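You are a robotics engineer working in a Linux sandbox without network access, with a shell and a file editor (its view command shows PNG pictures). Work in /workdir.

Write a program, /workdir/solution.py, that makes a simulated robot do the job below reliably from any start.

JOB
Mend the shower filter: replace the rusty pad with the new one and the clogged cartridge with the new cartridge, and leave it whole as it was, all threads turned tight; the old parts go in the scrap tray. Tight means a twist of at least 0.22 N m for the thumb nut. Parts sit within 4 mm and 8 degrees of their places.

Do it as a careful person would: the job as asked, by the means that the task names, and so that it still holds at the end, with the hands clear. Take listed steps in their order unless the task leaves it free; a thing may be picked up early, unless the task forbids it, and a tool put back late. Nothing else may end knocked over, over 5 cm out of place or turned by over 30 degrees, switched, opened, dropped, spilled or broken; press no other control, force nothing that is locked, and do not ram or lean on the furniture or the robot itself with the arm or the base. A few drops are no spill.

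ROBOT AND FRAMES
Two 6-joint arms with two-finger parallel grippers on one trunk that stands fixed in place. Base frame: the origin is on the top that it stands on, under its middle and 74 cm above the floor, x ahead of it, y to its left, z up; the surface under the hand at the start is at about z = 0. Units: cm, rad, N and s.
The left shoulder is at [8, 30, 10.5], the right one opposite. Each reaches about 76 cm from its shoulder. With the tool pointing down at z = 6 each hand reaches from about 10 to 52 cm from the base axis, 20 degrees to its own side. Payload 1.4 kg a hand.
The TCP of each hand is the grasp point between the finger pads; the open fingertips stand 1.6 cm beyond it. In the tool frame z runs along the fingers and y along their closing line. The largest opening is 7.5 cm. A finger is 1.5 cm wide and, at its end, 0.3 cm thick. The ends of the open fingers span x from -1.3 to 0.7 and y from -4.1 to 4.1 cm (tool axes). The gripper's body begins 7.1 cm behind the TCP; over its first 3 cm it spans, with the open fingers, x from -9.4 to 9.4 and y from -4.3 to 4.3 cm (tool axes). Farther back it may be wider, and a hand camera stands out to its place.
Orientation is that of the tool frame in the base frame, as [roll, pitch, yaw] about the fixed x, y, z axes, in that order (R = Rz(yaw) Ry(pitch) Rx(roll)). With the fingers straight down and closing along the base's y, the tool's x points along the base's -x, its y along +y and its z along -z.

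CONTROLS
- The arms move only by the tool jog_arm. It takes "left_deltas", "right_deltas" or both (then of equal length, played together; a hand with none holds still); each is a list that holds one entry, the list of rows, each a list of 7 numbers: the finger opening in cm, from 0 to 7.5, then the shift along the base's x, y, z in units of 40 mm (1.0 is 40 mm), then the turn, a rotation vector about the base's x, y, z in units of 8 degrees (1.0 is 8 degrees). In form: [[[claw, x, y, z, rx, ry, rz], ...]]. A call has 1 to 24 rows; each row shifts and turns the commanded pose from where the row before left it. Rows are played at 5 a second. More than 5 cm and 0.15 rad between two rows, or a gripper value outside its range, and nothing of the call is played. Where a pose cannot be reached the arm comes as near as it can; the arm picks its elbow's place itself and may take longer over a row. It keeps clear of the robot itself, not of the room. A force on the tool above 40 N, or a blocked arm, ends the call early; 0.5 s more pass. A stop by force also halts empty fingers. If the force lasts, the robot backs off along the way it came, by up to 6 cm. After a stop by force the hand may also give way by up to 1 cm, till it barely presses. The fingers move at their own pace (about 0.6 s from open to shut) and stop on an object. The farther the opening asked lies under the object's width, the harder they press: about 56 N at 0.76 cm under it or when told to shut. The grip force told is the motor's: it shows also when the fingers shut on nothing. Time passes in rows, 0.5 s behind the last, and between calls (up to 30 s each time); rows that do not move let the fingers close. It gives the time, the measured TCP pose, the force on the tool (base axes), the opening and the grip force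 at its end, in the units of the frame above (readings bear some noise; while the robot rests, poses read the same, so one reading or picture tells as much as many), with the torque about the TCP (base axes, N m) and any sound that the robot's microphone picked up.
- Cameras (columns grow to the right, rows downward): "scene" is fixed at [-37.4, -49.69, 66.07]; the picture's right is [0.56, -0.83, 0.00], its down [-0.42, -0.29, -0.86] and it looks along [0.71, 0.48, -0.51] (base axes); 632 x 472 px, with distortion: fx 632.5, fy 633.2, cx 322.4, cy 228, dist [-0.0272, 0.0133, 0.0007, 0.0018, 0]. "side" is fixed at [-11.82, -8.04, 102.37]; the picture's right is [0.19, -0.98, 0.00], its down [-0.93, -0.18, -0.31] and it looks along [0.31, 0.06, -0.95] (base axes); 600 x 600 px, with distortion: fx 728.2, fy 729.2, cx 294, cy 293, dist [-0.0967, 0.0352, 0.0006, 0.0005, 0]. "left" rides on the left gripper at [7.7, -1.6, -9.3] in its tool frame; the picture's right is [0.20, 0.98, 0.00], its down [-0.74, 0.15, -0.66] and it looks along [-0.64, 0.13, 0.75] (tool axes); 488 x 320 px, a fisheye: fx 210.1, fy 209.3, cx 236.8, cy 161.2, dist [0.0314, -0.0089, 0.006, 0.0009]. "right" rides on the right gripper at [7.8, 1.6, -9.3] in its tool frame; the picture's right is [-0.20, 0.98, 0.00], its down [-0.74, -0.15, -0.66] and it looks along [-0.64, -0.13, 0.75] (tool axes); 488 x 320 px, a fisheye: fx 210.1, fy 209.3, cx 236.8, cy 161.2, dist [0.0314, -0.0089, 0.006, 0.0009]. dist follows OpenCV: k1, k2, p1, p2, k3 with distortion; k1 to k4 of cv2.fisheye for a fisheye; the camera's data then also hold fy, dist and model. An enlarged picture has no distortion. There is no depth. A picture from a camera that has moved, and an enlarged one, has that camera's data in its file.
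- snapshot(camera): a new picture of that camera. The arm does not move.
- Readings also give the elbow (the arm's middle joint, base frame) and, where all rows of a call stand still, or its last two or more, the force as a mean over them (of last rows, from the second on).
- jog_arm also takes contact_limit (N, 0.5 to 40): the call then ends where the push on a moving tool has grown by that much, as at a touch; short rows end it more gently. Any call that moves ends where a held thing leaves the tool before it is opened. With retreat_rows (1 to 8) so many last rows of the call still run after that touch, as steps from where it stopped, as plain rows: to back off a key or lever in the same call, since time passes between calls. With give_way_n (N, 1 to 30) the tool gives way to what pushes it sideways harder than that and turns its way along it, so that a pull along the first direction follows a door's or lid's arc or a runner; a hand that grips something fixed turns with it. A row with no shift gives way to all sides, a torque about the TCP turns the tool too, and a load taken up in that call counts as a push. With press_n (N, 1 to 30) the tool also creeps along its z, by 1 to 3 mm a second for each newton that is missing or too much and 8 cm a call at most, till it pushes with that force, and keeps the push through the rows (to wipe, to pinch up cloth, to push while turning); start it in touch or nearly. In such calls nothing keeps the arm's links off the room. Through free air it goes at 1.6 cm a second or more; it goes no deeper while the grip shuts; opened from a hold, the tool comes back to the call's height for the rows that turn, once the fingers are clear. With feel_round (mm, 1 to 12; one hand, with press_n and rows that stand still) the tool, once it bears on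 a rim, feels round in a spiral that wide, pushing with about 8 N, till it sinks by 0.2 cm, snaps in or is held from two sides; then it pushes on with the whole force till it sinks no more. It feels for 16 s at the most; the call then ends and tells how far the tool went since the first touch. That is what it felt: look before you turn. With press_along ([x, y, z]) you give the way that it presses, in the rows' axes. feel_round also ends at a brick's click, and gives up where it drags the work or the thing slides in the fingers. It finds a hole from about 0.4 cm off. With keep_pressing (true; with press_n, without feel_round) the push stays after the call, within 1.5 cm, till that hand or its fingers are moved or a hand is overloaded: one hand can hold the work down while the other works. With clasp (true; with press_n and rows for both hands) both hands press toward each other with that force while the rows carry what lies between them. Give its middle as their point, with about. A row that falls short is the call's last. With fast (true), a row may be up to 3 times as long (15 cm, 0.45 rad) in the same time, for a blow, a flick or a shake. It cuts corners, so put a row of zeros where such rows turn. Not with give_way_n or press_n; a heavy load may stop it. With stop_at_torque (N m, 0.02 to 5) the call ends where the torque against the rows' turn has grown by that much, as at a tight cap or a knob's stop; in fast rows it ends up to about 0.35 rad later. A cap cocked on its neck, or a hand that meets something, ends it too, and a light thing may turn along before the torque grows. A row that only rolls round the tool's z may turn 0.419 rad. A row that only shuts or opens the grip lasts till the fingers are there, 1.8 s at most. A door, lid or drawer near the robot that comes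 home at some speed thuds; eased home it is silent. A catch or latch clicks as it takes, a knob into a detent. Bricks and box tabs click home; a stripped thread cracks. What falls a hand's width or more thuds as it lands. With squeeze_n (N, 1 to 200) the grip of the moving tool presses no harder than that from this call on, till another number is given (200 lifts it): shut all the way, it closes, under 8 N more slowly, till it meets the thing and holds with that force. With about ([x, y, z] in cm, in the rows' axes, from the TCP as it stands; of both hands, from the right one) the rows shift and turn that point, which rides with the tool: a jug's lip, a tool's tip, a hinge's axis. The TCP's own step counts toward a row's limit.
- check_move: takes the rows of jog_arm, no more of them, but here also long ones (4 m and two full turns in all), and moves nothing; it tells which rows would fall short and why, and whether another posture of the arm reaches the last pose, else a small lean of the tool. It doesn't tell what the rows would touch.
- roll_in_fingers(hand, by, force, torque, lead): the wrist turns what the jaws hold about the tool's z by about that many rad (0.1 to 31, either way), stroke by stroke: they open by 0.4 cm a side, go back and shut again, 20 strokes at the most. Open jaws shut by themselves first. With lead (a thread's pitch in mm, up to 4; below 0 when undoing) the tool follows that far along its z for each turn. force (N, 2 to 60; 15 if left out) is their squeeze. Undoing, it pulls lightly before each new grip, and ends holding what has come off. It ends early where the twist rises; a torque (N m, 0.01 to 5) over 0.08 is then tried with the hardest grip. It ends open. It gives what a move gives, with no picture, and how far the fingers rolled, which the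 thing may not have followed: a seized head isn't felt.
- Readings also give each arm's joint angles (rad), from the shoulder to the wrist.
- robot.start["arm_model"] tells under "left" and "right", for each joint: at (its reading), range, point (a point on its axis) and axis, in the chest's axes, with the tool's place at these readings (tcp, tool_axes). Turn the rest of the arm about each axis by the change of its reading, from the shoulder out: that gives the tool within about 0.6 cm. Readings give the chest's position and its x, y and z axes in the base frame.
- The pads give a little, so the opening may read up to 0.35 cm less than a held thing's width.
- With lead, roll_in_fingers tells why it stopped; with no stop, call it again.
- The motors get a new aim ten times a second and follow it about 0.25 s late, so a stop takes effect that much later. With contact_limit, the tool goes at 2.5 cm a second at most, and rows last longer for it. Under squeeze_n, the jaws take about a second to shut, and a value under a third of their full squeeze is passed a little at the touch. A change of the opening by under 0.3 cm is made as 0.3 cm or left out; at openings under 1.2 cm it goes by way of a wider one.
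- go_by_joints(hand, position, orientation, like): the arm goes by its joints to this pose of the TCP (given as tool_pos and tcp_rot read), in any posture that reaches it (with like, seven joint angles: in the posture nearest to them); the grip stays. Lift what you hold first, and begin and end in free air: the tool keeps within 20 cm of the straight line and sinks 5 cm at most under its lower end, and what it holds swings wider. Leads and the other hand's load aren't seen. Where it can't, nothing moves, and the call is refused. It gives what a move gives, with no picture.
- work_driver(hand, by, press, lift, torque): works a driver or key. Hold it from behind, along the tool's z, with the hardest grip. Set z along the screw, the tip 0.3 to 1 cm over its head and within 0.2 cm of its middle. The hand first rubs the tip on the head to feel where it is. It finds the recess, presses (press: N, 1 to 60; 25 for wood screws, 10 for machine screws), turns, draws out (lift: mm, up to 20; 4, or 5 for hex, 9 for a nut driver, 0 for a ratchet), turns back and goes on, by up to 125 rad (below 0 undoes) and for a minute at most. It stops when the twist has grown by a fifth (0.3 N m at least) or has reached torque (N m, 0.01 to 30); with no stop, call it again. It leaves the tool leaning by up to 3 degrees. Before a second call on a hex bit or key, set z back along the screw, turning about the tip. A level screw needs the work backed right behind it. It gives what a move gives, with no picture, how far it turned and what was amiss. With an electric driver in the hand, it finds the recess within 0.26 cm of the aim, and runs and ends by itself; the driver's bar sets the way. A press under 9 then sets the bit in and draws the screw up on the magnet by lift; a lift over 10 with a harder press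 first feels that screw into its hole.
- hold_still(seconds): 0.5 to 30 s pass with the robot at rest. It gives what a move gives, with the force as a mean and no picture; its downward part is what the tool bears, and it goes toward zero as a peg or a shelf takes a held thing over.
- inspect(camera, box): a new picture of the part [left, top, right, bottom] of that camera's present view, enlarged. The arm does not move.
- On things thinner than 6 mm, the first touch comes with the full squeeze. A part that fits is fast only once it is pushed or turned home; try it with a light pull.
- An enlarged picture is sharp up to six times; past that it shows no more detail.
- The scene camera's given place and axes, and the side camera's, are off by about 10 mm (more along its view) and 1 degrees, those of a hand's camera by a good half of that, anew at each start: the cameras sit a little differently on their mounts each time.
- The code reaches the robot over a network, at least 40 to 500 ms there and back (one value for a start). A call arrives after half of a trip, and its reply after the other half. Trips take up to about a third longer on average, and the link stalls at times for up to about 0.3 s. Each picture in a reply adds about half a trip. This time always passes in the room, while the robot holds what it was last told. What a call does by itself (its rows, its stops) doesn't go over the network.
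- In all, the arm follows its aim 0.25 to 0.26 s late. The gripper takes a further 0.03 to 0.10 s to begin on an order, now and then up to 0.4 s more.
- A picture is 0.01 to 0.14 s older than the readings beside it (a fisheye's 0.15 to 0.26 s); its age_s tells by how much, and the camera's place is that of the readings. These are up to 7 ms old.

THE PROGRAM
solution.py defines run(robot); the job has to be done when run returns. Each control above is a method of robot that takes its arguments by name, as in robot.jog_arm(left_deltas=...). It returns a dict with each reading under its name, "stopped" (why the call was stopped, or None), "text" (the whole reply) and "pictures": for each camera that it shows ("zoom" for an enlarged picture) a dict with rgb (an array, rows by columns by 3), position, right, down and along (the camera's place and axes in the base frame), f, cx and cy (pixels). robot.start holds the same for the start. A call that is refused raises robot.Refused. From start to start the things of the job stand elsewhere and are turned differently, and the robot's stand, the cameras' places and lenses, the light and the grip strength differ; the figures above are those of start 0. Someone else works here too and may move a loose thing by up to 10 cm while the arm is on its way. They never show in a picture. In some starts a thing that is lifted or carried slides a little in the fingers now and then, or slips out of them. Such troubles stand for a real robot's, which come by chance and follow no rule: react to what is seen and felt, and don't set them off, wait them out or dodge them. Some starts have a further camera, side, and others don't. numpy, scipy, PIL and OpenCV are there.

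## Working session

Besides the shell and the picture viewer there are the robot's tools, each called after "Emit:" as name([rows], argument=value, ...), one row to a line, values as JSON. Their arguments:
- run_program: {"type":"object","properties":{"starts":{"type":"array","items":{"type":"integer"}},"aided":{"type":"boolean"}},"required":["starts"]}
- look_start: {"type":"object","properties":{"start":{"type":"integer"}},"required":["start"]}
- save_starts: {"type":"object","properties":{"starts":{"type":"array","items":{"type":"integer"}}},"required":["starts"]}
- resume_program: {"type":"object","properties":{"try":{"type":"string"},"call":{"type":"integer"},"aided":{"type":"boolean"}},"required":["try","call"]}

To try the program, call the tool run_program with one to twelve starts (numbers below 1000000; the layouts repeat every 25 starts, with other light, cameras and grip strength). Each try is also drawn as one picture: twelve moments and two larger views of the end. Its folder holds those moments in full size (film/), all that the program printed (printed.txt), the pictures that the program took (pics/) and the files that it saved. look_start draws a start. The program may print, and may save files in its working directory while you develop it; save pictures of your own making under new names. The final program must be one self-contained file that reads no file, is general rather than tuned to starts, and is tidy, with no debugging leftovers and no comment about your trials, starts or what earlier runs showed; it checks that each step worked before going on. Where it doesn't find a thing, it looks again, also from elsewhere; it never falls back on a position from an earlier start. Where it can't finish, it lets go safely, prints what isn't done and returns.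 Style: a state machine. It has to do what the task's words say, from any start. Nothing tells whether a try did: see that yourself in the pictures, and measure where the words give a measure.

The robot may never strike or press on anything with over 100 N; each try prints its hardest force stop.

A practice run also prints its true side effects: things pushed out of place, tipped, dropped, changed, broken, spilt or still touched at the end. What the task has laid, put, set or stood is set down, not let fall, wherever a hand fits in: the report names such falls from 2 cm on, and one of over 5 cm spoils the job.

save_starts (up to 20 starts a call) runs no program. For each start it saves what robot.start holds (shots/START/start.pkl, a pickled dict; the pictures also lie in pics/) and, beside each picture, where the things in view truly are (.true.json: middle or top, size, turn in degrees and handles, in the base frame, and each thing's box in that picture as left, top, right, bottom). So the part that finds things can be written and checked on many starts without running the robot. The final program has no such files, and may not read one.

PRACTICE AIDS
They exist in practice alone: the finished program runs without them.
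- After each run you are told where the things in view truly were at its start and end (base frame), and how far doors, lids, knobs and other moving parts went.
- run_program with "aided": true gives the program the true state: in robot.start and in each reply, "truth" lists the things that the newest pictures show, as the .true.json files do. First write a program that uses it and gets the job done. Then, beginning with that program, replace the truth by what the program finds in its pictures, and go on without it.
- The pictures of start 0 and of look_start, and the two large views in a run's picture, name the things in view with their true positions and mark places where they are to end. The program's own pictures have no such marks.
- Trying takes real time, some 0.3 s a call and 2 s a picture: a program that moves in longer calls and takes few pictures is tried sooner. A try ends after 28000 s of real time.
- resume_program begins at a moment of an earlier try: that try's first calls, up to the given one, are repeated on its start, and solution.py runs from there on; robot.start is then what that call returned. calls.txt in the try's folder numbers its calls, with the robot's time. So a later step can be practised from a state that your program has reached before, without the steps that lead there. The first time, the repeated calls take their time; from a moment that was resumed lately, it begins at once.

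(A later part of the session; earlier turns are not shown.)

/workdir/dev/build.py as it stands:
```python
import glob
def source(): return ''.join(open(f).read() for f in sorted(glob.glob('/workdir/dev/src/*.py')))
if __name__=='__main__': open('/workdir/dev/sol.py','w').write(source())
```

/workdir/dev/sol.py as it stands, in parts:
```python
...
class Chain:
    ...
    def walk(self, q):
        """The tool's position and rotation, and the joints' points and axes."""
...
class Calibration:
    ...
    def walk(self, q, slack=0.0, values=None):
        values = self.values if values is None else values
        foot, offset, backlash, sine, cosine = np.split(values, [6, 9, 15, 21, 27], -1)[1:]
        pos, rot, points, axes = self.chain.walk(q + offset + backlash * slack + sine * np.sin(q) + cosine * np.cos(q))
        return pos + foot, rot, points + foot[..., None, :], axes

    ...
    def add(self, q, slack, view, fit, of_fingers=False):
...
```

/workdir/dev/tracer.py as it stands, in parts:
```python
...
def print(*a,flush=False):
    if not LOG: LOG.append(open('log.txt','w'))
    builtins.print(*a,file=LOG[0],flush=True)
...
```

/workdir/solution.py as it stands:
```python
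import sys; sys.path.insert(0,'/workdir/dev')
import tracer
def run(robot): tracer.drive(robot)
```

Emit:
run_program(starts=[324,345,346,347,342,333,335,338], aided=true)

```text
start 324: the program ran to its end; ended at 1202 s after 710 calls; force stops 0; side effects: none; picture: runs/058_start324/film.png
truly, at the start (base frame, cm): new pad middle [2.2, -12.7, 1.0], turned 34.0 degrees; new cartridge middle [26.5, -22.2, 3.0], turned -55.0 degrees; spreader disc middle [23.5, 0.0, 12.6], turned -90.0 degrees; filter bell middle [23.5, 0.0, 9.1], turned -90.0 degrees; sealing ring middle [23.5, 0.0, 14.6], turned -90.0 degrees; thumb nut middle [23.5, 0.0, 16.0], turned -90.0 degrees; rusty pad middle [23.5, 0.0, 5.0], turned -90.0 degrees; clogged cartridge middle [23.5, 0.0, 9.0], turned -90.0 degrees; scrap tray top [21.7, 22.0, 0.4], turned -100.0 degrees; leaflet middle [53.4, 11.9, 13.3], turned -108.0 degrees; scrap tray middle [21.7, 22.0, 1.5], turned -100.0 degrees
truly, at the end (base frame, cm): new pad middle [23.5, 0.0, 5.0], turned -36.0 degrees; new cartridge middle [23.5, -0.1, 9.0], turned -55.0 degrees; spreader disc middle [23.4, -0.1, 12.6], turned -89.0 degrees; filter bell middle [23.5, -0.1, 9.1], turned -74.0 degrees; sealing ring middle [23.5, 0.1, 14.7], turned -76.0 degrees; thumb nut middle [23.5, 0.0, 16.0], turned -109.0 degrees; rusty pad middle [22.1, 25.0, 1.4], turned -169.0 degrees; clogged cartridge middle [21.0, 18.9, 3.4], turned -128.0 degrees; scrap tray top [21.7, 22.0, 0.4], turned -100.0 degrees; scrap tray middle [21.7, 22.0, 1.5], turned -100.0 degrees
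!! 696 The thumb nut has taken a twist of 0.46 N m.
!! 710 The filter is mended.
end: calls 710 t 1201.7 real 1126 cpu 34 setbacks 0

start 345: the program ran to its end; ended at 1252 s after 768 calls; force stops 0; side effects: none; picture: runs/058_start345/film.png
truly, at the start (base frame, cm): new pad middle [27.8, -19.2, 1.0], turned -132.0 degrees; new cartridge middle [21.7, -29.0, 3.0], turned 70.0 degrees; spreader disc middle [18.5, -5.0, 12.6], turned -90.0 degrees; filter bell middle [18.5, -5.0, 9.1], turned -90.0 degrees; sealing ring middle [18.5, -5.0, 14.6], turned -90.0 degrees; thumb nut middle [18.5, -5.0, 16.0], turned -90.0 degrees; rusty pad middle [18.5, -5.0, 5.0], turned -90.0 degrees; clogged cartridge middle [18.5, -5.0, 9.0], turned -90.0 degrees; scrap tray top [30.9, 20.1, 0.4], turned -93.0 degrees; scrap tray middle [30.9, 20.1, 1.5], turned -93.0 degrees; leaflet middle [44.5, -15.1, 13.3], turned -90.0 degrees
truly, at the end (base frame, cm): new pad middle [18.5, -5.0, 5.0], turned 76.0 degrees; new cartridge middle [18.5, -4.9, 9.0], turned -156.0 degrees; spreader disc middle [18.5, -4.9, 12.6], turned -90.0 degrees; filter bell middle [18.5, -4.9, 9.1], turned -91.0 degrees; sealing ring middle [18.5, -5.1, 14.7], turned -1.0 degrees; thumb nut middle [18.5, -5.0, 16.0], turned -77.0 degrees; rusty pad middle [27.8, 20.4, 1.4], turned -145.0 degrees; clogged cartridge middle [34.2, 19.9, 3.4], turned -25.0 degrees; scrap tray top [30.9, 20.1, 0.4], turned -93.0 degrees; scrap tray middle [30.9, 20.1, 1.5], turned -93.0 degrees; leaflet middle [44.5, -15.1, 13.3], turned -90.0 degrees
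!! 742 The thumb nut has taken a twist of 0.54 N m.
!! 768 The filter is mended.
end: calls 768 t 1252.0 real 1165 cpu 31 setbacks 0

start 346: the program ran to its end; ended at 1281 s after 720 calls; force stops 0; side effects: none; picture: runs/058_start346/film.png
truly, at the start (base frame, cm): new pad middle [24.2, -22.9, 1.0], turned 24.0 degrees; new cartridge middle [28.3, -10.5, 3.0], turned 115.0 degrees; spreader disc middle [23.5, 0.0, 12.6], turned -90.0 degrees; filter bell middle [23.5, 0.0, 9.1], turned -90.0 degrees; sealing ring middle [23.5, 0.0, 14.6], turned -90.0 degrees; thumb nut middle [23.5, 0.0, 16.0], turned -90.0 degrees; rusty pad middle [23.5, 0.0, 5.0], turned -90.0 degrees; clogged cartridge middle [23.5, 0.0, 9.0], turned -90.0 degrees; scrap tray top [38.7, 25.8, 0.4], turned -110.0 degrees; scrap tray middle [38.7, 25.8, 1.5], turned -110.0 degrees; leaflet middle [50.6, -11.9, 13.3], turned -71.0 degrees
truly, at the end (base frame, cm): new pad middle [23.5, 0.0, 5.0], turned -47.0 degrees; new cartridge middle [23.5, 0.0, 9.0], turned 74.0 degrees; spreader disc middle [23.6, 0.1, 12.6], turned -22.0 degrees; filter bell middle [23.6, 0.1, 9.1], turned -90.0 degrees; sealing ring middle [23.5, 0.0, 14.7], turned -59.0 degrees; thumb nut middle [23.5, 0.0, 16.0], turned -46.0 degrees; rusty pad middle [35.8, 27.0, 1.4], turned -173.0 degrees; clogged cartridge middle [41.8, 24.8, 3.4], turned -54.0 degrees; scrap tray top [38.7, 25.8, 0.4], turned -110.0 degrees; scrap tray middle [38.7, 25.8, 1.5], turned -110.0 degrees
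!! 420 take: the spreader disc does not show where it was
!! 703 The thumb nut has taken a twist of 0.46 N m.
!! 720 The filter is mended.
end: calls 720 t 1280.7 real 1207 cpu 38 setbacks 1

start 347: the program ran to its end; ended at 1254 s after 698 calls; force stops 0; side effects: none; picture: runs/058_start347/film.png
truly, at the start (base frame, cm): new pad middle [35.8, -29.5, 1.0], turned -129.0 degrees; new cartridge middle [27.4, -45.5, 3.0], turned 90.0 degrees; spreader disc middle [28.5, -15.0, 12.6], turned -90.0 degrees; filter bell middle [28.5, -15.0, 9.1], turned -90.0 degrees; sealing ring middle [28.5, -15.0, 14.6], turned -90.0 degrees; thumb nut middle [28.5, -15.0, 16.0], turned -90.0 degrees; rusty pad middle [28.5, -15.0, 5.0], turned -90.0 degrees; clogged cartridge middle [28.5, -15.0, 9.0], turned -90.0 degrees; scrap tray top [22.2, 17.8, 0.4], turned -83.0 degrees; leaflet middle [51.6, -22.6, 13.3], turned -87.0 degrees; scrap tray middle [22.2, 17.8, 1.5], turned -83.0 degrees
truly, at the end (base frame, cm): new pad middle [28.6, -15.0, 5.0], turned 148.0 degrees; new cartridge middle [28.5, -14.9, 9.0], turned 177.0 degrees; spreader disc middle [28.5, -14.9, 12.6], turned -91.0 degrees; filter bell middle [28.5, -14.9, 9.1], turned -90.0 degrees; sealing ring middle [28.4, -15.0, 14.7], turned -99.0 degrees; thumb nut middle [28.5, -15.0, 16.0], turned -43.0 degrees; rusty pad middle [21.6, 21.1, 1.4], turned -170.0 degrees; clogged cartridge middle [22.7, 14.8, 3.4], turned -25.0 degrees; scrap tray top [22.2, 17.8, 0.4], turned -83.0 degrees; scrap tray middle [22.2, 17.8, 1.5], turned -83.0 degrees; leaflet middle [51.6, -22.6, 13.3], turned -87.0 degrees
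!! 362 lift: the right hand has lost its load
!! 678 The thumb nut has taken a twist of 0.54 N m.
!! 698 The filter is mended.
end: calls 698 t 1253.6 real 1174 cpu 32 setbacks 1

start 342: the program ran to its end; ended at 1265 s after 743 calls; force stops 0; side effects: none; picture: runs/058_start342/film.png
truly, at the start (base frame, cm): new pad middle [20.4, -2.1, 1.0], turned -100.0 degrees; new cartridge middle [12.8, -5.8, 3.0], turned -104.0 degrees; spreader disc middle [18.5, 10.0, 12.6], turned -90.0 degrees; filter bell middle [18.5, 10.0, 9.1], turned -90.0 degrees; thumb nut middle [18.5, 10.0, 16.0], turned -90.0 degrees; rusty pad middle [18.5, 10.0, 5.0], turned -90.0 degrees; clogged cartridge middle [18.5, 10.0, 9.0], turned -90.0 degrees; scrap tray top [30.2, 40.3, 0.4], turned -101.0 degrees; scrap tray middle [30.2, 40.3, 1.5], turned -101.0 degrees; leaflet middle [40.9, 3.1, 13.3], turned -80.0 degrees
truly, at the end (base frame, cm): new pad middle [18.5, 10.0, 5.0], turned -123.0 degrees; new cartridge middle [18.6, 10.0, 9.0], turned 179.0 degrees; spreader disc middle [18.6, 10.0, 12.6], turned -92.0 degrees; filter bell middle [18.4, 9.9, 9.1], turned -90.0 degrees; sealing ring middle [18.5, 9.9, 14.7], turned -91.0 degrees; thumb nut middle [18.5, 10.0, 16.0], turned -89.0 degrees; rusty pad middle [27.2, 42.7, 1.4], turned -104.0 degrees; clogged cartridge middle [33.1, 39.8, 3.4], turned -42.0 degrees; scrap tray top [30.2, 40.3, 0.4], turned -101.0 degrees; scrap tray middle [30.2, 40.3, 1.5], turned -101.0 degrees
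!! 730 The thumb nut has taken a twist of 0.48 N m.
!! 743 The filter is mended.
end: calls 743 t 1264.5 real 1215 cpu 30 setbacks 0

start 333: the program ran to its end; ended at 1155 s after 653 calls; force stops 0; side effects: none; picture: runs/058_start333/film.png
truly, at the start (base frame, cm): new pad middle [39.0, -9.0, 1.0], turned -39.0 degrees; new cartridge middle [18.2, 1.5, 3.0], turned -145.0 degrees; spreader disc middle [28.5, 10.0, 12.6], turned -90.0 degrees; filter bell middle [28.5, 10.0, 9.1], turned -90.0 degrees; sealing ring middle [28.5, 10.0, 14.6], turned -90.0 degrees; thumb nut middle [28.5, 10.0, 16.0], turned -90.0 degrees; rusty pad middle [28.5, 10.0, 5.0], turned -90.0 degrees; clogged cartridge middle [28.5, 10.0, 9.0], turned -90.0 degrees; scrap tray top [27.9, 38.1, 0.4], turned -113.0 degrees; scrap tray middle [27.9, 38.1, 1.5], turned -113.0 degrees; leaflet middle [58.6, 18.0, 13.3], turned -90.0 degrees
truly, at the end (base frame, cm): new pad middle [28.5, 9.9, 5.0], turned -45.0 degrees; new cartridge middle [28.5, 10.1, 9.0], turned -74.0 degrees; spreader disc middle [28.6, 10.0, 12.6], turned -104.0 degrees; filter bell middle [28.6, 10.0, 9.1], turned -90.0 degrees; sealing ring middle [28.5, 9.9, 14.7], turned -88.0 degrees; thumb nut middle [28.5, 10.0, 16.0], turned -29.0 degrees; rusty pad middle [26.5, 35.1, 1.4], turned 63.0 degrees; clogged cartridge middle [29.0, 40.9, 3.4], turned 25.0 degrees; scrap tray top [27.9, 38.1, 0.4], turned -113.0 degrees; scrap tray middle [27.9, 38.1, 1.5], turned -113.0 degrees
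!! 636 The thumb nut has taken a twist of 0.50 N m.
!! 653 The filter is mended.
end: calls 653 t 1154.6 real 1124 cpu 32 setbacks 0

start 335: the program ran to its end; ended at 1808 s after 1274 calls; force stops 0; side effects: none; picture: runs/058_start335/film.png
truly, at the start (base frame, cm): new pad middle [27.4, -35.9, 1.0], turned 90.0 degrees; new cartridge middle [21.4, -18.3, 3.0], turned 70.0 degrees; spreader disc middle [18.5, 0.0, 12.6], turned -90.0 degrees; filter bell middle [18.5, 0.0, 9.1], turned -90.0 degrees; sealing ring middle [18.5, 0.0, 14.6], turned -90.0 degrees; thumb nut middle [18.5, 0.0, 16.0], turned -90.0 degrees; rusty pad middle [18.5, 0.0, 5.0], turned -90.0 degrees; clogged cartridge middle [18.5, 0.0, 9.0], turned -90.0 degrees; scrap tray top [22.9, 34.9, 0.4], turned -95.0 degrees; scrap tray middle [22.9, 34.9, 1.5], turned -95.0 degrees; leaflet middle [43.6, -11.5, 13.3], turned -89.0 degrees
truly, at the end (base frame, cm): new pad middle [18.6, 0.1, 5.0], turned 131.0 degrees; new cartridge middle [18.5, 0.0, 9.0], turned 162.0 degrees; spreader disc middle [18.5, 0.1, 12.6], turned -91.0 degrees; filter bell middle [18.6, 0.1, 9.1], turned -90.0 degrees; sealing ring middle [18.5, 0.0, 14.7], turned -91.0 degrees; thumb nut middle [18.5, 0.0, 16.0], turned 13.0 degrees; rusty pad middle [22.4, 32.2, 1.4], turned 132.0 degrees; clogged cartridge middle [23.7, 38.4, 3.4], turned 61.0 degrees; scrap tray top [23.2, 35.4, 0.4], turned -98.0 degrees; scrap tray middle [23.2, 35.4, 1.5], turned -98.0 degrees; leaflet middle [43.6, -11.5, 13.3], turned -89.0 degrees
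!! 627 thread: the left hand has lost its load
!! 717 take: something holds the left hand back
!! 748 choose: neither hand gets the thumb nut to the table
!! 937 find: not to be seen: thumb nut
!! 1260 The thumb nut has taken a twist of 0.50 N m.
!! 1274 The filter is mended.
end: calls 1274 t 1808.1 real 1775 cpu 168 setbacks 4

start 338: the program ran to its end; ended at 1313 s after 715 calls; force stops 0; side effects: none; picture: runs/058_start338/film.png
truly, at the start (base frame, cm): new pad middle [12.4, -15.5, 1.0], turned 80.0 degrees; new cartridge middle [26.6, 2.2, 3.0], turned 63.0 degrees; spreader disc middle [18.5, 10.0, 12.6], turned -90.0 degrees; filter bell middle [18.5, 10.0, 9.1], turned -90.0 degrees; sealing ring middle [18.5, 10.0, 14.6], turned -90.0 degrees; thumb nut middle [18.5, 10.0, 16.0], turned -90.0 degrees; rusty pad middle [18.5, 10.0, 5.0], turned -90.0 degrees; clogged cartridge middle [18.5, 10.0, 9.0], turned -90.0 degrees; scrap tray top [30.7, 35.2, 0.4], turned -63.0 degrees; scrap tray middle [30.7, 35.2, 1.5], turned -63.0 degrees; leaflet middle [41.5, 0.3, 13.3], turned -88.0 degrees
truly, at the end (base frame, cm): new pad middle [18.5, 9.9, 5.0], turned 129.0 degrees; new cartridge middle [18.5, 10.0, 9.0], turned 29.0 degrees; spreader disc middle [18.5, 9.9, 12.6], turned -90.0 degrees; filter bell middle [18.5, 10.0, 9.1], turned -90.0 degrees; sealing ring middle [18.5, 10.0, 14.7], turned -91.0 degrees; thumb nut middle [18.5, 10.0, 16.0], turned -44.0 degrees; rusty pad middle [28.2, 33.8, 1.4], turned 45.0 degrees; clogged cartridge middle [33.6, 36.7, 3.4], turned -3.0 degrees; scrap tray top [30.7, 35.2, 0.4], turned -63.0 degrees; scrap tray middle [30.7, 35.2, 1.5], turned -63.0 degrees
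!! 701 The thumb nut has taken a twist of 0.46 N m.
!! 715 The filter is mended.
end: calls 715 t 1312.5 real 1231 cpu 26 setbacks 0
```

```bash
cd /workdir/dev && cp sol.py sol_058.py && ./lg 058_start335 '^!! 627' 46 "NONE|snap|lowered|recover|review|\] lift|\] set_down|shift " | sed -E 's/moved \[[^]]*\]//; s/ err .*//' | cut -c1-130
```

```text
!! 627 thread: the left hand has lost its load
 look r thumb nut p-90 v190 0.55/56 at [14.17 1.72 -0.07]  yaw -179 | true [18.8 26.2 1.7] tilt 90
 look r thumb nut p90 v207 0.86/71 at [18.23 25.18 -0.1 ]  yaw -145 | true [18.8 26.2 1.7] tilt 90
 look r thumb nut p-90 v208 0.64/72 at [17.82 24.87 -0.1 ]  yaw -145 | true [18.8 26.2 1.7] tilt 90
[710 t1052] take thumb nut left table>table [18.5 14. 0. ] tilt -45 pitch -90>0 tilt2 34
 look l thumb nut p-90 v209 0.66/70 at [17.74 25.93 0. ]  yaw 35 | true [18.8 26.2 1.7] tilt 90
 lags l (-22,12,4,38,-42) 0.10/0 0.99/8
!! 717 take: something holds the left hand back
 look l thumb nut p90 v225 0.79/56 at [17.99 25.8 -0.33]  yaw -147 | true [18.8 26.2 1.7] tilt 90
 look l thumb nut p-90 v226 0.79/56 at [17.57 25.52 -0.32]  yaw -147 | true [18.8 26.2 1.7] tilt 90
 look l thumb nut p90 v253 0.79/71 at [18.02 26.08 0.24]  yaw -146 | true [18.8 26.2 1.7] tilt 90
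!! 748 choose: neither hand gets the thumb nut to the table
[748 t1097] find
 look r thumb nut p90 v349 0.68/71 at [18.5 26.22 0.03]  yaw -145 | true [18.8 26.2 1.7] tilt 90
 look r thumb nut p-90 v350 0.65/71 at [18.08 26.01 -0.01]  yaw -144 | true [18.8 26.2 1.7] tilt 90
 look l thumb nut p90 v528 0.61/56 at [34.13 -23.53 0. ]  yaw 27 | true [18.8 26.2 1.7] tilt 90
 look l thumb nut p-90 v529 0.60/40 at [34.5 -23.29 -0.05]  yaw 21 | true [18.8 26.2 1.7] tilt 90
!! 937 find: not to be seen: thumb nut
[937 t1280] find
 look l thumb nut p90 v563 0.61/56 at [17.58 25.64 -0.1 ]  yaw 33 | true [18.8 26.2 1.7] tilt 90
 look l thumb nut p-90 v564 0.61/56 at [18. 25.92 -0.11]  yaw 33 | true [18.8 26.2 1.7] tilt 90
 look l thumb nut p90 v601 0.86/71 at [17.85 25.97 0.7 ]  yaw -147 | true [18.8 26.2 1.7] tilt 90
[966 t1304] roll
 look l thumb nut p-90 v603 0.80/71 at [17.78 25.96 0.41]  yaw 33 | true [18.8 26.2 1.7] tilt 90
 lags l (-21,13,5,54,0) 0.02/1 0.05/1
 look r thumb nut p90 v662 0.94/72 at [19.04 24.36 0.63]  yaw -144 | true [19.8 24.6 1.7] tilt 90
 look r thumb nut p-90 v663 0.71/72 at [18.83 24.12 0.19]  yaw -144 | true [19.8 24.6 1.7] tilt 90
[1015 t1360] take thumb nut left table>table [18.5 14. 0. ] tilt -44 pitch -90>0 tilt2 34
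 look l thumb nut p-90 v664 0.80/70 at [18.52 24.54 0.04]  yaw 36 | true [19.8 24.6 1.7] tilt 90
 lags l (-30,13,3,67,-44) -0.05/-0 0.01/-0
 look l thumb nut p-90 v665 0.60/63 at [18.73 24.49 -0.03]  yaw 42 | true [19.8 24.6 1.7] tilt 90
 lags l (-51,21,5,74,34) 0.09/1
 touch True base [18.53 13.99 0.48] F [0.7 -0.3 -0.3] w 3.38
[1040 t1396] find
 look l thumb nut v667 0.77/69 at [18.34 14.56 -0.01]  | true [19.3 14.3 0.9] tilt 0
 look l thumb nut p180 v668 0.71/69 at [18.32 14.56 0.43]  | true [19.3 14.3 0.9] tilt 0
 look l thumb nut v684 1.00/71 at [18.64 14.61 0.1 ]  | true [19.3 14.3 0.9] tilt 0
 look l thumb nut p180 v685 0.77/71 at [18.66 14.61 0.57]  | true [19.3 14.3 0.9] tilt 0
[1053 t1407] take thumb nut right table>rod [18.28 -0.13 15.1 ] tilt -25 
 look r thumb nut v686 0.89/71 at [18.88 14.09 0.14]  | true [19.3 14.3 0.9] tilt 0
 lags r (73,46,3,76,-25) 0.03/1 0.04/1
 look r thumb nut v687 0.93/71 at [18.9 14.23 0.25]  | true [19.3 14.3 0.9] tilt 0
[1068 t1430] thread
 sink -1.40 did [-0.09 -0.03 -0.77] base-rod [-0.01 -0. 15.93] F [1.08 -0.57 4.32]
 on_thread True base [-0.1 -0.04 15.9 ]
[1080 t1446] screw
```

```bash
cd /workdir/dev && python3 build.py && awk 'length>120{print FILENAME":"FNR": "length}' sol.py; python3 - <<'E'
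import ast,re,tokenize
s=open('/workdir/dev/sol.py').read(); t=ast.parse(s)
names=set()
for n in ast.walk(t):
    if isinstance(n,(ast.FunctionDef,ast.ClassDef)): names.add(n.name)
    if isinstance(n,ast.Attribute) and isinstance(n.ctx,ast.Store): names.add(n.attr)
    if isinstance(n,ast.Name) and isinstance(n.ctx,ast.Store): names.add(n.id)
    if isinstance(n,ast.arg): names.add(n.arg)
    if isinstance(n,ast.alias): names.add(n.asname or n.name)
print('used once:',[n for n in names if len(re.findall(r'\b'+re.escape(n)+r'\b',s))<2])
for f in ast.walk(t):
    if isinstance(f,ast.FunctionDef):
        st={n.id for n in ast.walk(f) if isinstance(n,ast.Name) and isinstance(n.ctx,ast.Store)}
        ld={n.id for n in ast.walk(f) if isinstance(n,ast.Name) and isinstance(n.ctx,ast.Load)}
        if st-ld-{'_'}: print('unused local',f.name,st-ld-{'_'})
print([k.string for k in tokenize.generate_tokens(open('/workdir/dev/sol.py').readline) if k.type==tokenize.COMMENT and '-----' not in k.string])
E
grep -n -i -E "truth|open\(|pickle|imwrite|sys\.|time\.sleep|debug|earlier|start [0-9]" sol.py; grep -n "print(" sol.py | cut -c1-110; cp sol.py ../solution.py; md5sum ../solution.py
```

```text
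used once: ['run']
unused local roll {'part'}
['# Weights of red, green and blue in which a thing stands out from its background.', '# how far friction holds each joint behind its aim', '# about how far each joint moves the hand for one rad', '# postures that are tested at once', '# ---- readings', '# ---- pictures', '# ---- stances', '# ---- motion', "# the height of the rod's end", '# how far above it a part is carried', "# the height of the bell's mouth when its roof rests on the rod's end", '# from the finger tips', "# how many of a picture's likely places get a close look", '# from its seat to the end of the thread', '# the height of its base on the rod', '# how far above its base the finger tips take it', "# the tool's tilts, in degrees, that keep the gripper clear of the rod", '# tells an old part from the new one of the same shape', '# whether its ends differ', '# the heights of its base at which it may catch on its way down the rod', '# a mirrored pose has the same outline', '# each (x, y, yaw)', '# ---- what stands where', '# ---- calibration', '# ---- finding things', '# at which a fallen part may be taken', '# how far the hand goes to roll one free', '# as planned', '# as last seen', '# the pitch and hold with which a fallen part is set down', '# whether the hold is in doubt', '# the yaw at which the hand comes down on the nut and leaves it', "# N m beyond the joints' friction, with a good margin over what is asked", '# where the fingers slip on the nut before that', '# ---- getting to know the bench', '# ---- what comes next', '# ---- taking a part', '# ---- setting it down', '# ---- putting it on the rod', '# ---- the nut', '# ---- setbacks, and the end']
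1125:    def footprint(self):
1870:            print(f"{state.__name__}: {trouble}")
2252:                print(f"The thumb nut has taken a twist of {twist:.2f} N m.")
2308:        print("The filter is mended.")
2328:        print("Not done: " + "; ".join(left + ["the thumb nut is not tightened"] * (not self.tight)) + ".
2f42112efc4e977eb45a1826ab622a3d  ../solution.py
```

Emit:
run_program(starts=[1000,1003,1006,1009,1012,1015,1018,1021])

```text
start 1000: the program ran to its end; ended at 1226 s after 704 calls; force stops 0; side effects: none; picture: runs/059_start1000/film.png
truly, at the start (base frame, cm): new pad middle [16.3, -15.0, 1.0], turned -114.0 degrees; new cartridge middle [31.5, -27.7, 3.0], turned -142.0 degrees; spreader disc middle [23.5, -5.0, 12.6], turned -90.0 degrees; filter bell middle [23.5, -5.0, 9.1], turned -90.0 degrees; thumb nut middle [23.5, -5.0, 16.0], turned -90.0 degrees; rusty pad middle [23.5, -5.0, 5.0], turned -90.0 degrees; clogged cartridge middle [23.5, -5.0, 9.0], turned -90.0 degrees; scrap tray top [26.6, 14.3, 0.4], turned -93.0 degrees; scrap tray middle [26.6, 14.3, 1.5], turned -93.0 degrees; leaflet middle [49.4, 1.1, 13.3], turned -93.0 degrees
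truly, at the end (base frame, cm): new pad middle [23.5, -5.0, 5.0], turned 71.0 degrees; new cartridge middle [23.5, -5.1, 9.0], turned -76.0 degrees; spreader disc middle [23.4, -5.1, 12.6], turned -87.0 degrees; filter bell middle [23.4, -5.1, 9.1], turned -90.0 degrees; thumb nut middle [23.5, -5.0, 16.0], turned -111.0 degrees; rusty pad middle [23.3, 14.5, 1.4], turned -175.0 degrees; clogged cartridge middle [29.9, 14.4, 3.4], turned -29.0 degrees; scrap tray top [26.6, 14.3, 0.4], turned -93.0 degrees; scrap tray middle [26.6, 14.3, 1.5], turned -93.0 degrees
The thumb nut has taken a twist of 0.52 N m.
The filter is mended.

start 1003: the program ran to its end; ended at 1418 s after 701 calls; force stops 0; side effects: none; picture: runs/059_start1003/film.png
truly, at the start (base frame, cm): new pad middle [12.2, -20.1, 1.0], turned -126.0 degrees; new cartridge middle [24.6, -20.0, 3.0], turned 17.0 degrees; spreader disc middle [23.5, -5.0, 12.6], turned -90.0 degrees; filter bell middle [23.5, -5.0, 9.1], turned -90.0 degrees; sealing ring middle [23.5, -5.0, 14.6], turned -90.0 degrees; thumb nut middle [23.5, -5.0, 16.0], turned -90.0 degrees; rusty pad middle [23.5, -5.0, 5.0], turned -90.0 degrees; clogged cartridge middle [23.5, -5.0, 9.0], turned -90.0 degrees; scrap tray top [23.4, 31.0, 0.4], turned -106.0 degrees; scrap tray middle [23.4, 31.0, 1.5], turned -106.0 degrees; leaflet middle [53.9, -15.6, 13.3], turned -71.0 degrees
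truly, at the end (base frame, cm): new pad middle [23.6, -5.0, 5.0], turned 47.0 degrees; new cartridge middle [23.6, -4.9, 9.0], turned 1.0 degrees; spreader disc middle [23.5, -5.0, 12.6], turned -76.0 degrees; filter bell middle [23.5, -5.1, 9.1], turned -95.0 degrees; sealing ring middle [23.5, -5.0, 14.7], turned -52.0 degrees; thumb nut middle [23.5, -5.0, 16.0], turned -142.0 degrees; rusty pad middle [22.6, 27.9, 1.4], turned 174.0 degrees; clogged cartridge middle [24.1, 34.3, 3.4], turned 50.0 degrees; scrap tray top [23.4, 31.0, 0.4], turned -106.0 degrees; scrap tray middle [23.4, 31.0, 1.5], turned -106.0 degrees; leaflet middle [53.9, -15.6, 13.3], turned -71.0 degrees
The thumb nut has taken a twist of 0.50 N m.
The filter is mended.

start 1006: the program ran to its end; ended at 1168 s after 652 calls; force stops 0; side effects: none; picture: runs/059_start1006/film.png
truly, at the start (base frame, cm): new pad middle [33.2, -8.4, 1.0], turned -90.0 degrees; new cartridge middle [33.6, -33.7, 3.0], turned -109.0 degrees; spreader disc middle [23.5, -5.0, 12.6], turned -90.0 degrees; filter bell middle [23.5, -5.0, 9.1], turned -90.0 degrees; sealing ring middle [23.5, -5.0, 14.6], turned -90.0 degrees; thumb nut middle [23.5, -5.0, 16.0], turned -90.0 degrees; rusty pad middle [23.5, -5.0, 5.0], turned -90.0 degrees; clogged cartridge middle [23.5, -5.0, 9.0], turned -90.0 degrees; scrap tray top [26.1, 12.8, 0.4], turned -113.0 degrees; scrap tray middle [26.1, 12.8, 1.5], turned -113.0 degrees; leaflet middle [52.6, -3.9, 13.3], turned -98.0 degrees
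truly, at the end (base frame, cm): new pad middle [23.6, -5.0, 5.0], turned 160.0 degrees; new cartridge middle [23.5, -4.9, 9.0], turned -45.0 degrees; spreader disc middle [23.5, -4.9, 12.6], turned -90.0 degrees; filter bell middle [23.6, -5.0, 9.1], turned -93.0 degrees; thumb nut middle [23.5, -5.0, 16.0], turned -49.0 degrees; rusty pad middle [23.3, 14.1, 1.4], turned 103.0 degrees; clogged cartridge middle [29.4, 11.4, 3.4], turned -50.0 degrees; scrap tray top [26.1, 12.8, 0.4], turned -113.0 degrees; scrap tray middle [26.1, 12.8, 1.5], turned -113.0 degrees
take: the sealing ring does not show where it was
The thumb nut has taken a twist of 0.46 N m.
The filter is mended.

start 1009: the program ran to its end; ended at 1288 s after 712 calls; force stops 0; side effects: none; picture: runs/059_start1009/film.png
truly, at the start (base frame, cm): new pad middle [35.1, -27.5, 1.0], turned 91.0 degrees; new cartridge middle [24.1, -13.2, 3.0], turned -97.0 degrees; spreader disc middle [23.5, 5.0, 12.6], turned -90.0 degrees; filter bell middle [23.5, 5.0, 9.1], turned -90.0 degrees; sealing ring middle [23.5, 5.0, 14.6], turned -90.0 degrees; thumb nut middle [23.5, 5.0, 16.0], turned -90.0 degrees; rusty pad middle [23.5, 5.0, 5.0], turned -90.0 degrees; clogged cartridge middle [23.5, 5.0, 9.0], turned -90.0 degrees; scrap tray top [30.3, 38.8, 0.4], turned -81.0 degrees; scrap tray middle [30.3, 38.8, 1.5], turned -81.0 degrees; leaflet middle [49.1, 1.3, 13.3], turned -84.0 degrees
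truly, at the end (base frame, cm): new pad middle [23.5, 5.0, 5.0], turned 88.0 degrees; new cartridge middle [23.5, 4.9, 9.0], turned -107.0 degrees; spreader disc middle [23.5, 4.9, 12.6], turned -90.0 degrees; filter bell middle [23.5, 5.0, 9.1], turned -87.0 degrees; thumb nut middle [23.5, 5.0, 16.0], turned -90.0 degrees; rusty pad middle [27.6, 36.8, 1.4], turned -167.0 degrees; clogged cartridge middle [33.5, 39.5, 3.4], turned -32.0 degrees; scrap tray top [30.3, 38.8, 0.4], turned -81.0 degrees; scrap tray middle [30.3, 38.8, 1.5], turned -81.0 degrees
The thumb nut has taken a twist of 0.47 N m.
The filter is mended.

start 1012: the program ran to its end; ended at 1269 s after 689 calls; force stops 0; side effects: none; picture: runs/059_start1012/film.png
truly, at the start (base frame, cm): new pad middle [11.8, 15.7, 1.0], turned 85.0 degrees; new cartridge middle [22.3, -9.9, 3.0], turned -97.0 degrees; spreader disc middle [23.5, 10.0, 12.6], turned -90.0 degrees; filter bell middle [23.5, 10.0, 9.1], turned -90.0 degrees; sealing ring middle [23.5, 10.0, 14.6], turned -90.0 degrees; thumb nut middle [23.5, 10.0, 16.0], turned -90.0 degrees; rusty pad middle [23.5, 10.0, 5.0], turned -90.0 degrees; clogged cartridge middle [23.5, 10.0, 9.0], turned -90.0 degrees; scrap tray top [24.9, 38.1, 0.4], turned -82.0 degrees; scrap tray middle [24.9, 38.1, 1.5], turned -82.0 degrees; leaflet middle [54.6, 11.9, 13.3], turned -70.0 degrees
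truly, at the end (base frame, cm): new pad middle [23.6, 10.0, 5.0], turned 7.0 degrees; new cartridge middle [23.6, 10.0, 9.0], turned -77.0 degrees; spreader disc middle [23.6, 10.0, 12.6], turned -114.0 degrees; filter bell middle [23.6, 10.1, 9.1], turned -90.0 degrees; sealing ring middle [23.5, 10.0, 14.7], turned -117.0 degrees; thumb nut middle [23.5, 10.0, 16.0], turned 23.0 degrees; rusty pad middle [25.0, 34.9, 1.4], turned -171.0 degrees; clogged cartridge middle [24.6, 41.2, 3.4], turned 50.0 degrees; scrap tray top [24.9, 38.1, 0.4], turned -82.0 degrees; scrap tray middle [24.9, 38.1, 1.5], turned -82.0 degrees
take: the spreader disc does not show where it was
thread: the left hand has lost its load
The thumb nut has taken a twist of 0.49 N m.
The filter is mended.

start 1015: the program ran to its end; ended at 1358 s after 722 calls; force stops 0; side effects: none; picture: runs/059_start1015/film.png
truly, at the start (base frame, cm): new pad middle [25.7, -29.9, 1.0], turned 34.0 degrees; new cartridge middle [35.7, -42.4, 3.0], turned 98.0 degrees; spreader disc middle [28.5, -15.0, 12.6], turned -90.0 degrees; filter bell middle [28.5, -15.0, 9.1], turned -90.0 degrees; sealing ring middle [28.5, -15.0, 14.6], turned -90.0 degrees; thumb nut middle [28.5, -15.0, 16.0], turned -90.0 degrees; rusty pad middle [28.5, -15.0, 5.0], turned -90.0 degrees; clogged cartridge middle [28.5, -15.0, 9.0], turned -90.0 degrees; scrap tray top [22.8, 17.5, 0.4], turned -105.0 degrees; leaflet middle [56.1, -13.8, 13.3], turned -83.0 degrees; scrap tray middle [22.8, 17.5, 1.5], turned -105.0 degrees
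truly, at the end (base frame, cm): new pad middle [28.6, -15.0, 5.0], turned -106.0 degrees; new cartridge middle [28.6, -15.0, 9.0], turned 167.0 degrees; spreader disc middle [28.5, -15.1, 12.6], turned -46.0 degrees; filter bell middle [28.5, -14.9, 9.1], turned -91.0 degrees; sealing ring middle [28.5, -15.0, 14.7], turned -91.0 degrees; thumb nut middle [28.5, -15.0, 16.0], turned -52.0 degrees; rusty pad middle [23.8, 20.5, 1.4], turned 47.0 degrees; clogged cartridge middle [21.5, 13.3, 3.4], turned -54.0 degrees; scrap tray top [22.8, 17.4, 0.4], turned -105.0 degrees; scrap tray middle [22.8, 17.4, 1.5], turned -105.0 degrees
The thumb nut has taken a twist of 0.48 N m.
The filter is mended.

start 1018: the program ran to its end; ended at 1192 s after 700 calls; force stops 0; side effects: none; picture: runs/059_start1018/film.png
truly, at the start (base frame, cm): new pad middle [27.4, -38.1, 1.0], turned -96.0 degrees; new cartridge middle [27.4, -25.6, 3.0], turned 75.0 degrees; spreader disc middle [23.5, -5.0, 12.6], turned -90.0 degrees; filter bell middle [23.5, -5.0, 9.1], turned -90.0 degrees; sealing ring middle [23.5, -5.0, 14.6], turned -90.0 degrees; thumb nut middle [23.5, -5.0, 16.0], turned -90.0 degrees; rusty pad middle [23.5, -5.0, 5.0], turned -90.0 degrees; clogged cartridge middle [23.5, -5.0, 9.0], turned -90.0 degrees; scrap tray top [23.3, 22.3, 0.4], turned -73.0 degrees; scrap tray middle [23.3, 22.3, 1.5], turned -73.0 degrees; leaflet middle [50.8, -4.4, 13.3], turned -85.0 degrees
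truly, at the end (base frame, cm): new pad middle [23.6, -5.0, 5.0], turned 149.0 degrees; new cartridge middle [23.5, -5.0, 9.0], turned 164.0 degrees; spreader disc middle [23.5, -5.0, 12.6], turned -90.0 degrees; filter bell middle [23.5, -4.9, 9.1], turned -90.0 degrees; sealing ring middle [23.5, -5.0, 14.7], turned -106.0 degrees; thumb nut middle [23.5, -5.0, 16.0], turned -142.0 degrees; rusty pad middle [22.4, 25.5, 1.4], turned -179.0 degrees; clogged cartridge middle [24.2, 19.2, 3.4], turned -103.0 degrees; scrap tray top [23.3, 22.3, 0.4], turned -73.0 degrees; scrap tray middle [23.3, 22.3, 1.5], turned -73.0 degrees
take: the new pad does not show where it was
The thumb nut has taken a twist of 0.46 N m.
The filter is mended.

start 1021: the program ran to its end; ended at 1456 s after 706 calls; force stops 0; side effects: none; picture: runs/059_start1021/film.png
truly, at the start (base frame, cm): new pad middle [24.2, -22.9, 1.0], turned 24.0 degrees; new cartridge middle [28.3, -10.5, 3.0], turned 115.0 degrees; spreader disc middle [23.5, 0.0, 12.6], turned -90.0 degrees; filter bell middle [23.5, 0.0, 9.1], turned -90.0 degrees; sealing ring middle [23.5, 0.0, 14.6], turned -90.0 degrees; thumb nut middle [23.5, 0.0, 16.0], turned -90.0 degrees; rusty pad middle [23.5, 0.0, 5.0], turned -90.0 degrees; clogged cartridge middle [23.5, 0.0, 9.0], turned -90.0 degrees; scrap tray top [38.7, 25.8, 0.4], turned -110.0 degrees; scrap tray middle [38.7, 25.8, 1.5], turned -110.0 degrees; leaflet middle [50.6, -11.9, 13.3], turned -71.0 degrees
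truly, at the end (base frame, cm): new pad middle [23.6, 0.0, 5.0], turned -48.0 degrees; new cartridge middle [23.5, -0.1, 9.0], turned 73.0 degrees; spreader disc middle [23.5, -0.1, 12.6], turned 10.0 degrees; filter bell middle [23.6, 0.0, 9.1], turned -89.0 degrees; sealing ring middle [23.6, 0.0, 14.7], turned -58.0 degrees; thumb nut middle [23.5, 0.0, 16.0], turned -46.0 degrees; rusty pad middle [35.5, 27.0, 1.4], turned -173.0 degrees; clogged cartridge middle [41.6, 24.9, 3.4], turned -54.0 degrees; scrap tray top [38.7, 25.8, 0.4], turned -110.0 degrees; scrap tray middle [38.7, 25.8, 1.5], turned -110.0 degrees
set_down: the right hand has lost its load
The thumb nut has taken a twist of 0.50 N m.
The filter is mended.
```

```bash
cd /workdir; md5sum solution.py dev/sol.py; wc solution.py; grep -n "def roll" -A40 dev/src/80_job.py | head -80; ls runs | tail -12; ls runs/059_start1000; ls runs/059_start1000/pics | tail -30
```

```text
2f42112efc4e977eb45a1826ab622a3d  solution.py
2f42112efc4e977eb45a1826ab622a3d  dev/sol.py
  2336  13549 112566 solution.py
141:    def roll(self):
142-        part, arm, way = self.move.part, self.move.arm, self.move.target - self.move.part.base
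143-        self.approach()
144-        arm.settle(*self.over_part(0), 0.14, 2)
145-        arm.shift(way, step=0.3, rest=4)
146-        arm.shift(-0.7 * unit(way), step=0.3)
147-        self.release("unknown")
148-        return self.review
149-
150-    def take(self):
151-        part = self.move.part
152-        self.approach()
153-        if part.place != "rod":
154-            self.aim(0.25, 0.7)
155-        elif part is self.nut:
156-            return self.unscrew
157-        self.close(self.over_part(0), part.squeeze)
158-        return self.lift
159-
160-    def over_part(self, rise):
161-        """The tool's pose so far above its grip on the part."""
162-        part, arm = self.move.part, self.move.arm
163-        return self.move.hold.tool(arm, part.base + rise * UP, part.yaw - arm.bearing(part.base))
164-
165-    def aim(self, rise, span):
166-        """Sees the part anew and brings the hand over it; tells whether it showed within span of its place."""
167-        part, arm = self.move.part, self.move.arm
168-        fit = look_at(arm, part, part.base, span, expected=True)
169-        if fit is None or length(fit.pos - part.base) > span + 0.2:
170-            return False
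171-        part.put(fit)
172-        arm.line(*self.over_part(rise), rest=0)
173-        return True
174-
175-    def close(self, pose, squeeze):
176-        """Shuts the fingers on the part at this pose of the tool."""
177-        part, arm = self.move.part, self.move.arm
178-        arm.settle(*pose, 0.14, 3)
179-        arm.grip(0, squeeze)
180-        if not -(1.3 if part.soft else 0.45) < arm.width - 2 * part.radius < 0.3:
181-            part.place = "unknown"
058_start342
058_start345
058_start346
058_start347
059_start1000
059_start1003
059_start1006
059_start1009
059_start1012
059_start1015
059_start1018
059_start1021
calls.txt
film
film.png
pics
printed.txt
solution.py
573_zoom.json
573_zoom.png
577_zoom.json
577_zoom.png
582_zoom.json
582_zoom.png
589_zoom.json
589_zoom.png
597_zoom.json
597_zoom.png
601_zoom.json
601_zoom.png
605_zoom.json
605_zoom.png
611_zoom.json
611_zoom.png
617_zoom.json
617_zoom.png
751_zoom.json
751_zoom.png
755_left.json
755_left.png
757_left.json
757_left.png
758_zoom.json
758_zoom.png
760_left.json
760_left.png
761_zoom.json
761_zoom.png
```

```bash
cd /workdir; cat dev/pv.py; cat dev/rep.py; cat dev/build.py; for s in 1000 1006 1009; do echo == $s; cat runs/059_start$s/printed.txt | tail -20; done
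```

```text
import sys,cv2,glob,numpy as np; from mont import mont; from dbg import label
r=sys.argv[1]; ims=[]
for n in sys.argv[2].split(','):
    f=glob.glob('/workdir/runs/%s/pics/%03d_*.png'%(r,int(n)))[0]; ims.append(label((255*(cv2.imread(f)[...,::-1]/255.)**.7).astype(np.uint8),n))
mont(ims,'a',int(sys.argv[3]),int(sys.argv[4]))
def rep(p,a,b):
    p='/workdir/dev/src/'+p; s=open(p).read(); assert s.count(a)==1,(p,s.count(a),a); open(p,'w').write(s.replace(a,b))
import glob
def source(): return ''.join(open(f).read() for f in sorted(glob.glob('/workdir/dev/src/*.py')))
if __name__=='__main__': open('/workdir/dev/sol.py','w').write(source())
== 1000
The thumb nut has taken a twist of 0.52 N m.
The filter is mended.
== 1006
take: the sealing ring does not show where it was
The thumb nut has taken a twist of 0.46 N m.
The filter is mended.
== 1009
The thumb nut has taken a twist of 0.47 N m.
The filter is mended.
```

```bash
cd /workdir; for s in 1000 1006 1009; do echo == $s; ls runs/059_start$s/pics | grep png | tail -12 | tr '\n' ' '; echo; done; cat dev/mont.py
```

```text
== 1000
589_zoom.png 597_zoom.png 601_zoom.png 605_zoom.png 611_zoom.png 617_zoom.png 751_zoom.png 755_left.png 757_left.png 758_zoom.png 760_left.png 761_zoom.png 
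== 1006
562_zoom.png 570_zoom.png 573_zoom.png 577_zoom.png 584_zoom.png 590_zoom.png 697_zoom.png 701_left.png 703_left.png 704_zoom.png 706_left.png 707_zoom.png 
== 1009
754_zoom.png 755_zoom.png 757_left.png 758_zoom.png 759_zoom.png 760_zoom.png 761_zoom.png 762_zoom.png 764_left.png 765_zoom.png 768_left.png 769_zoom.png 
import cv2,numpy as np
def mont(ims,path,cols=4,size=None):
    ims=[np.ascontiguousarray(i) for i in ims]
    if size: ims=[cv2.resize(i,(size,int(size*i.shape[0]/i.shape[1])),interpolation=cv2.INTER_AREA) for i in ims]
    h=max(i.shape[0] for i in ims); w=max(i.shape[1] for i in ims)
    R=(len(ims)+cols-1)//cols; o=np.zeros((R*h,cols*w,3),np.uint8)
    for k,i in enumerate(ims): o[k//cols*h:k//cols*h+i.shape[0],k%cols*w:k%cols*w+i.shape[1]]=i
    cv2.imwrite('/workdir/view/'+path+'.png',o[...,::-1])
```

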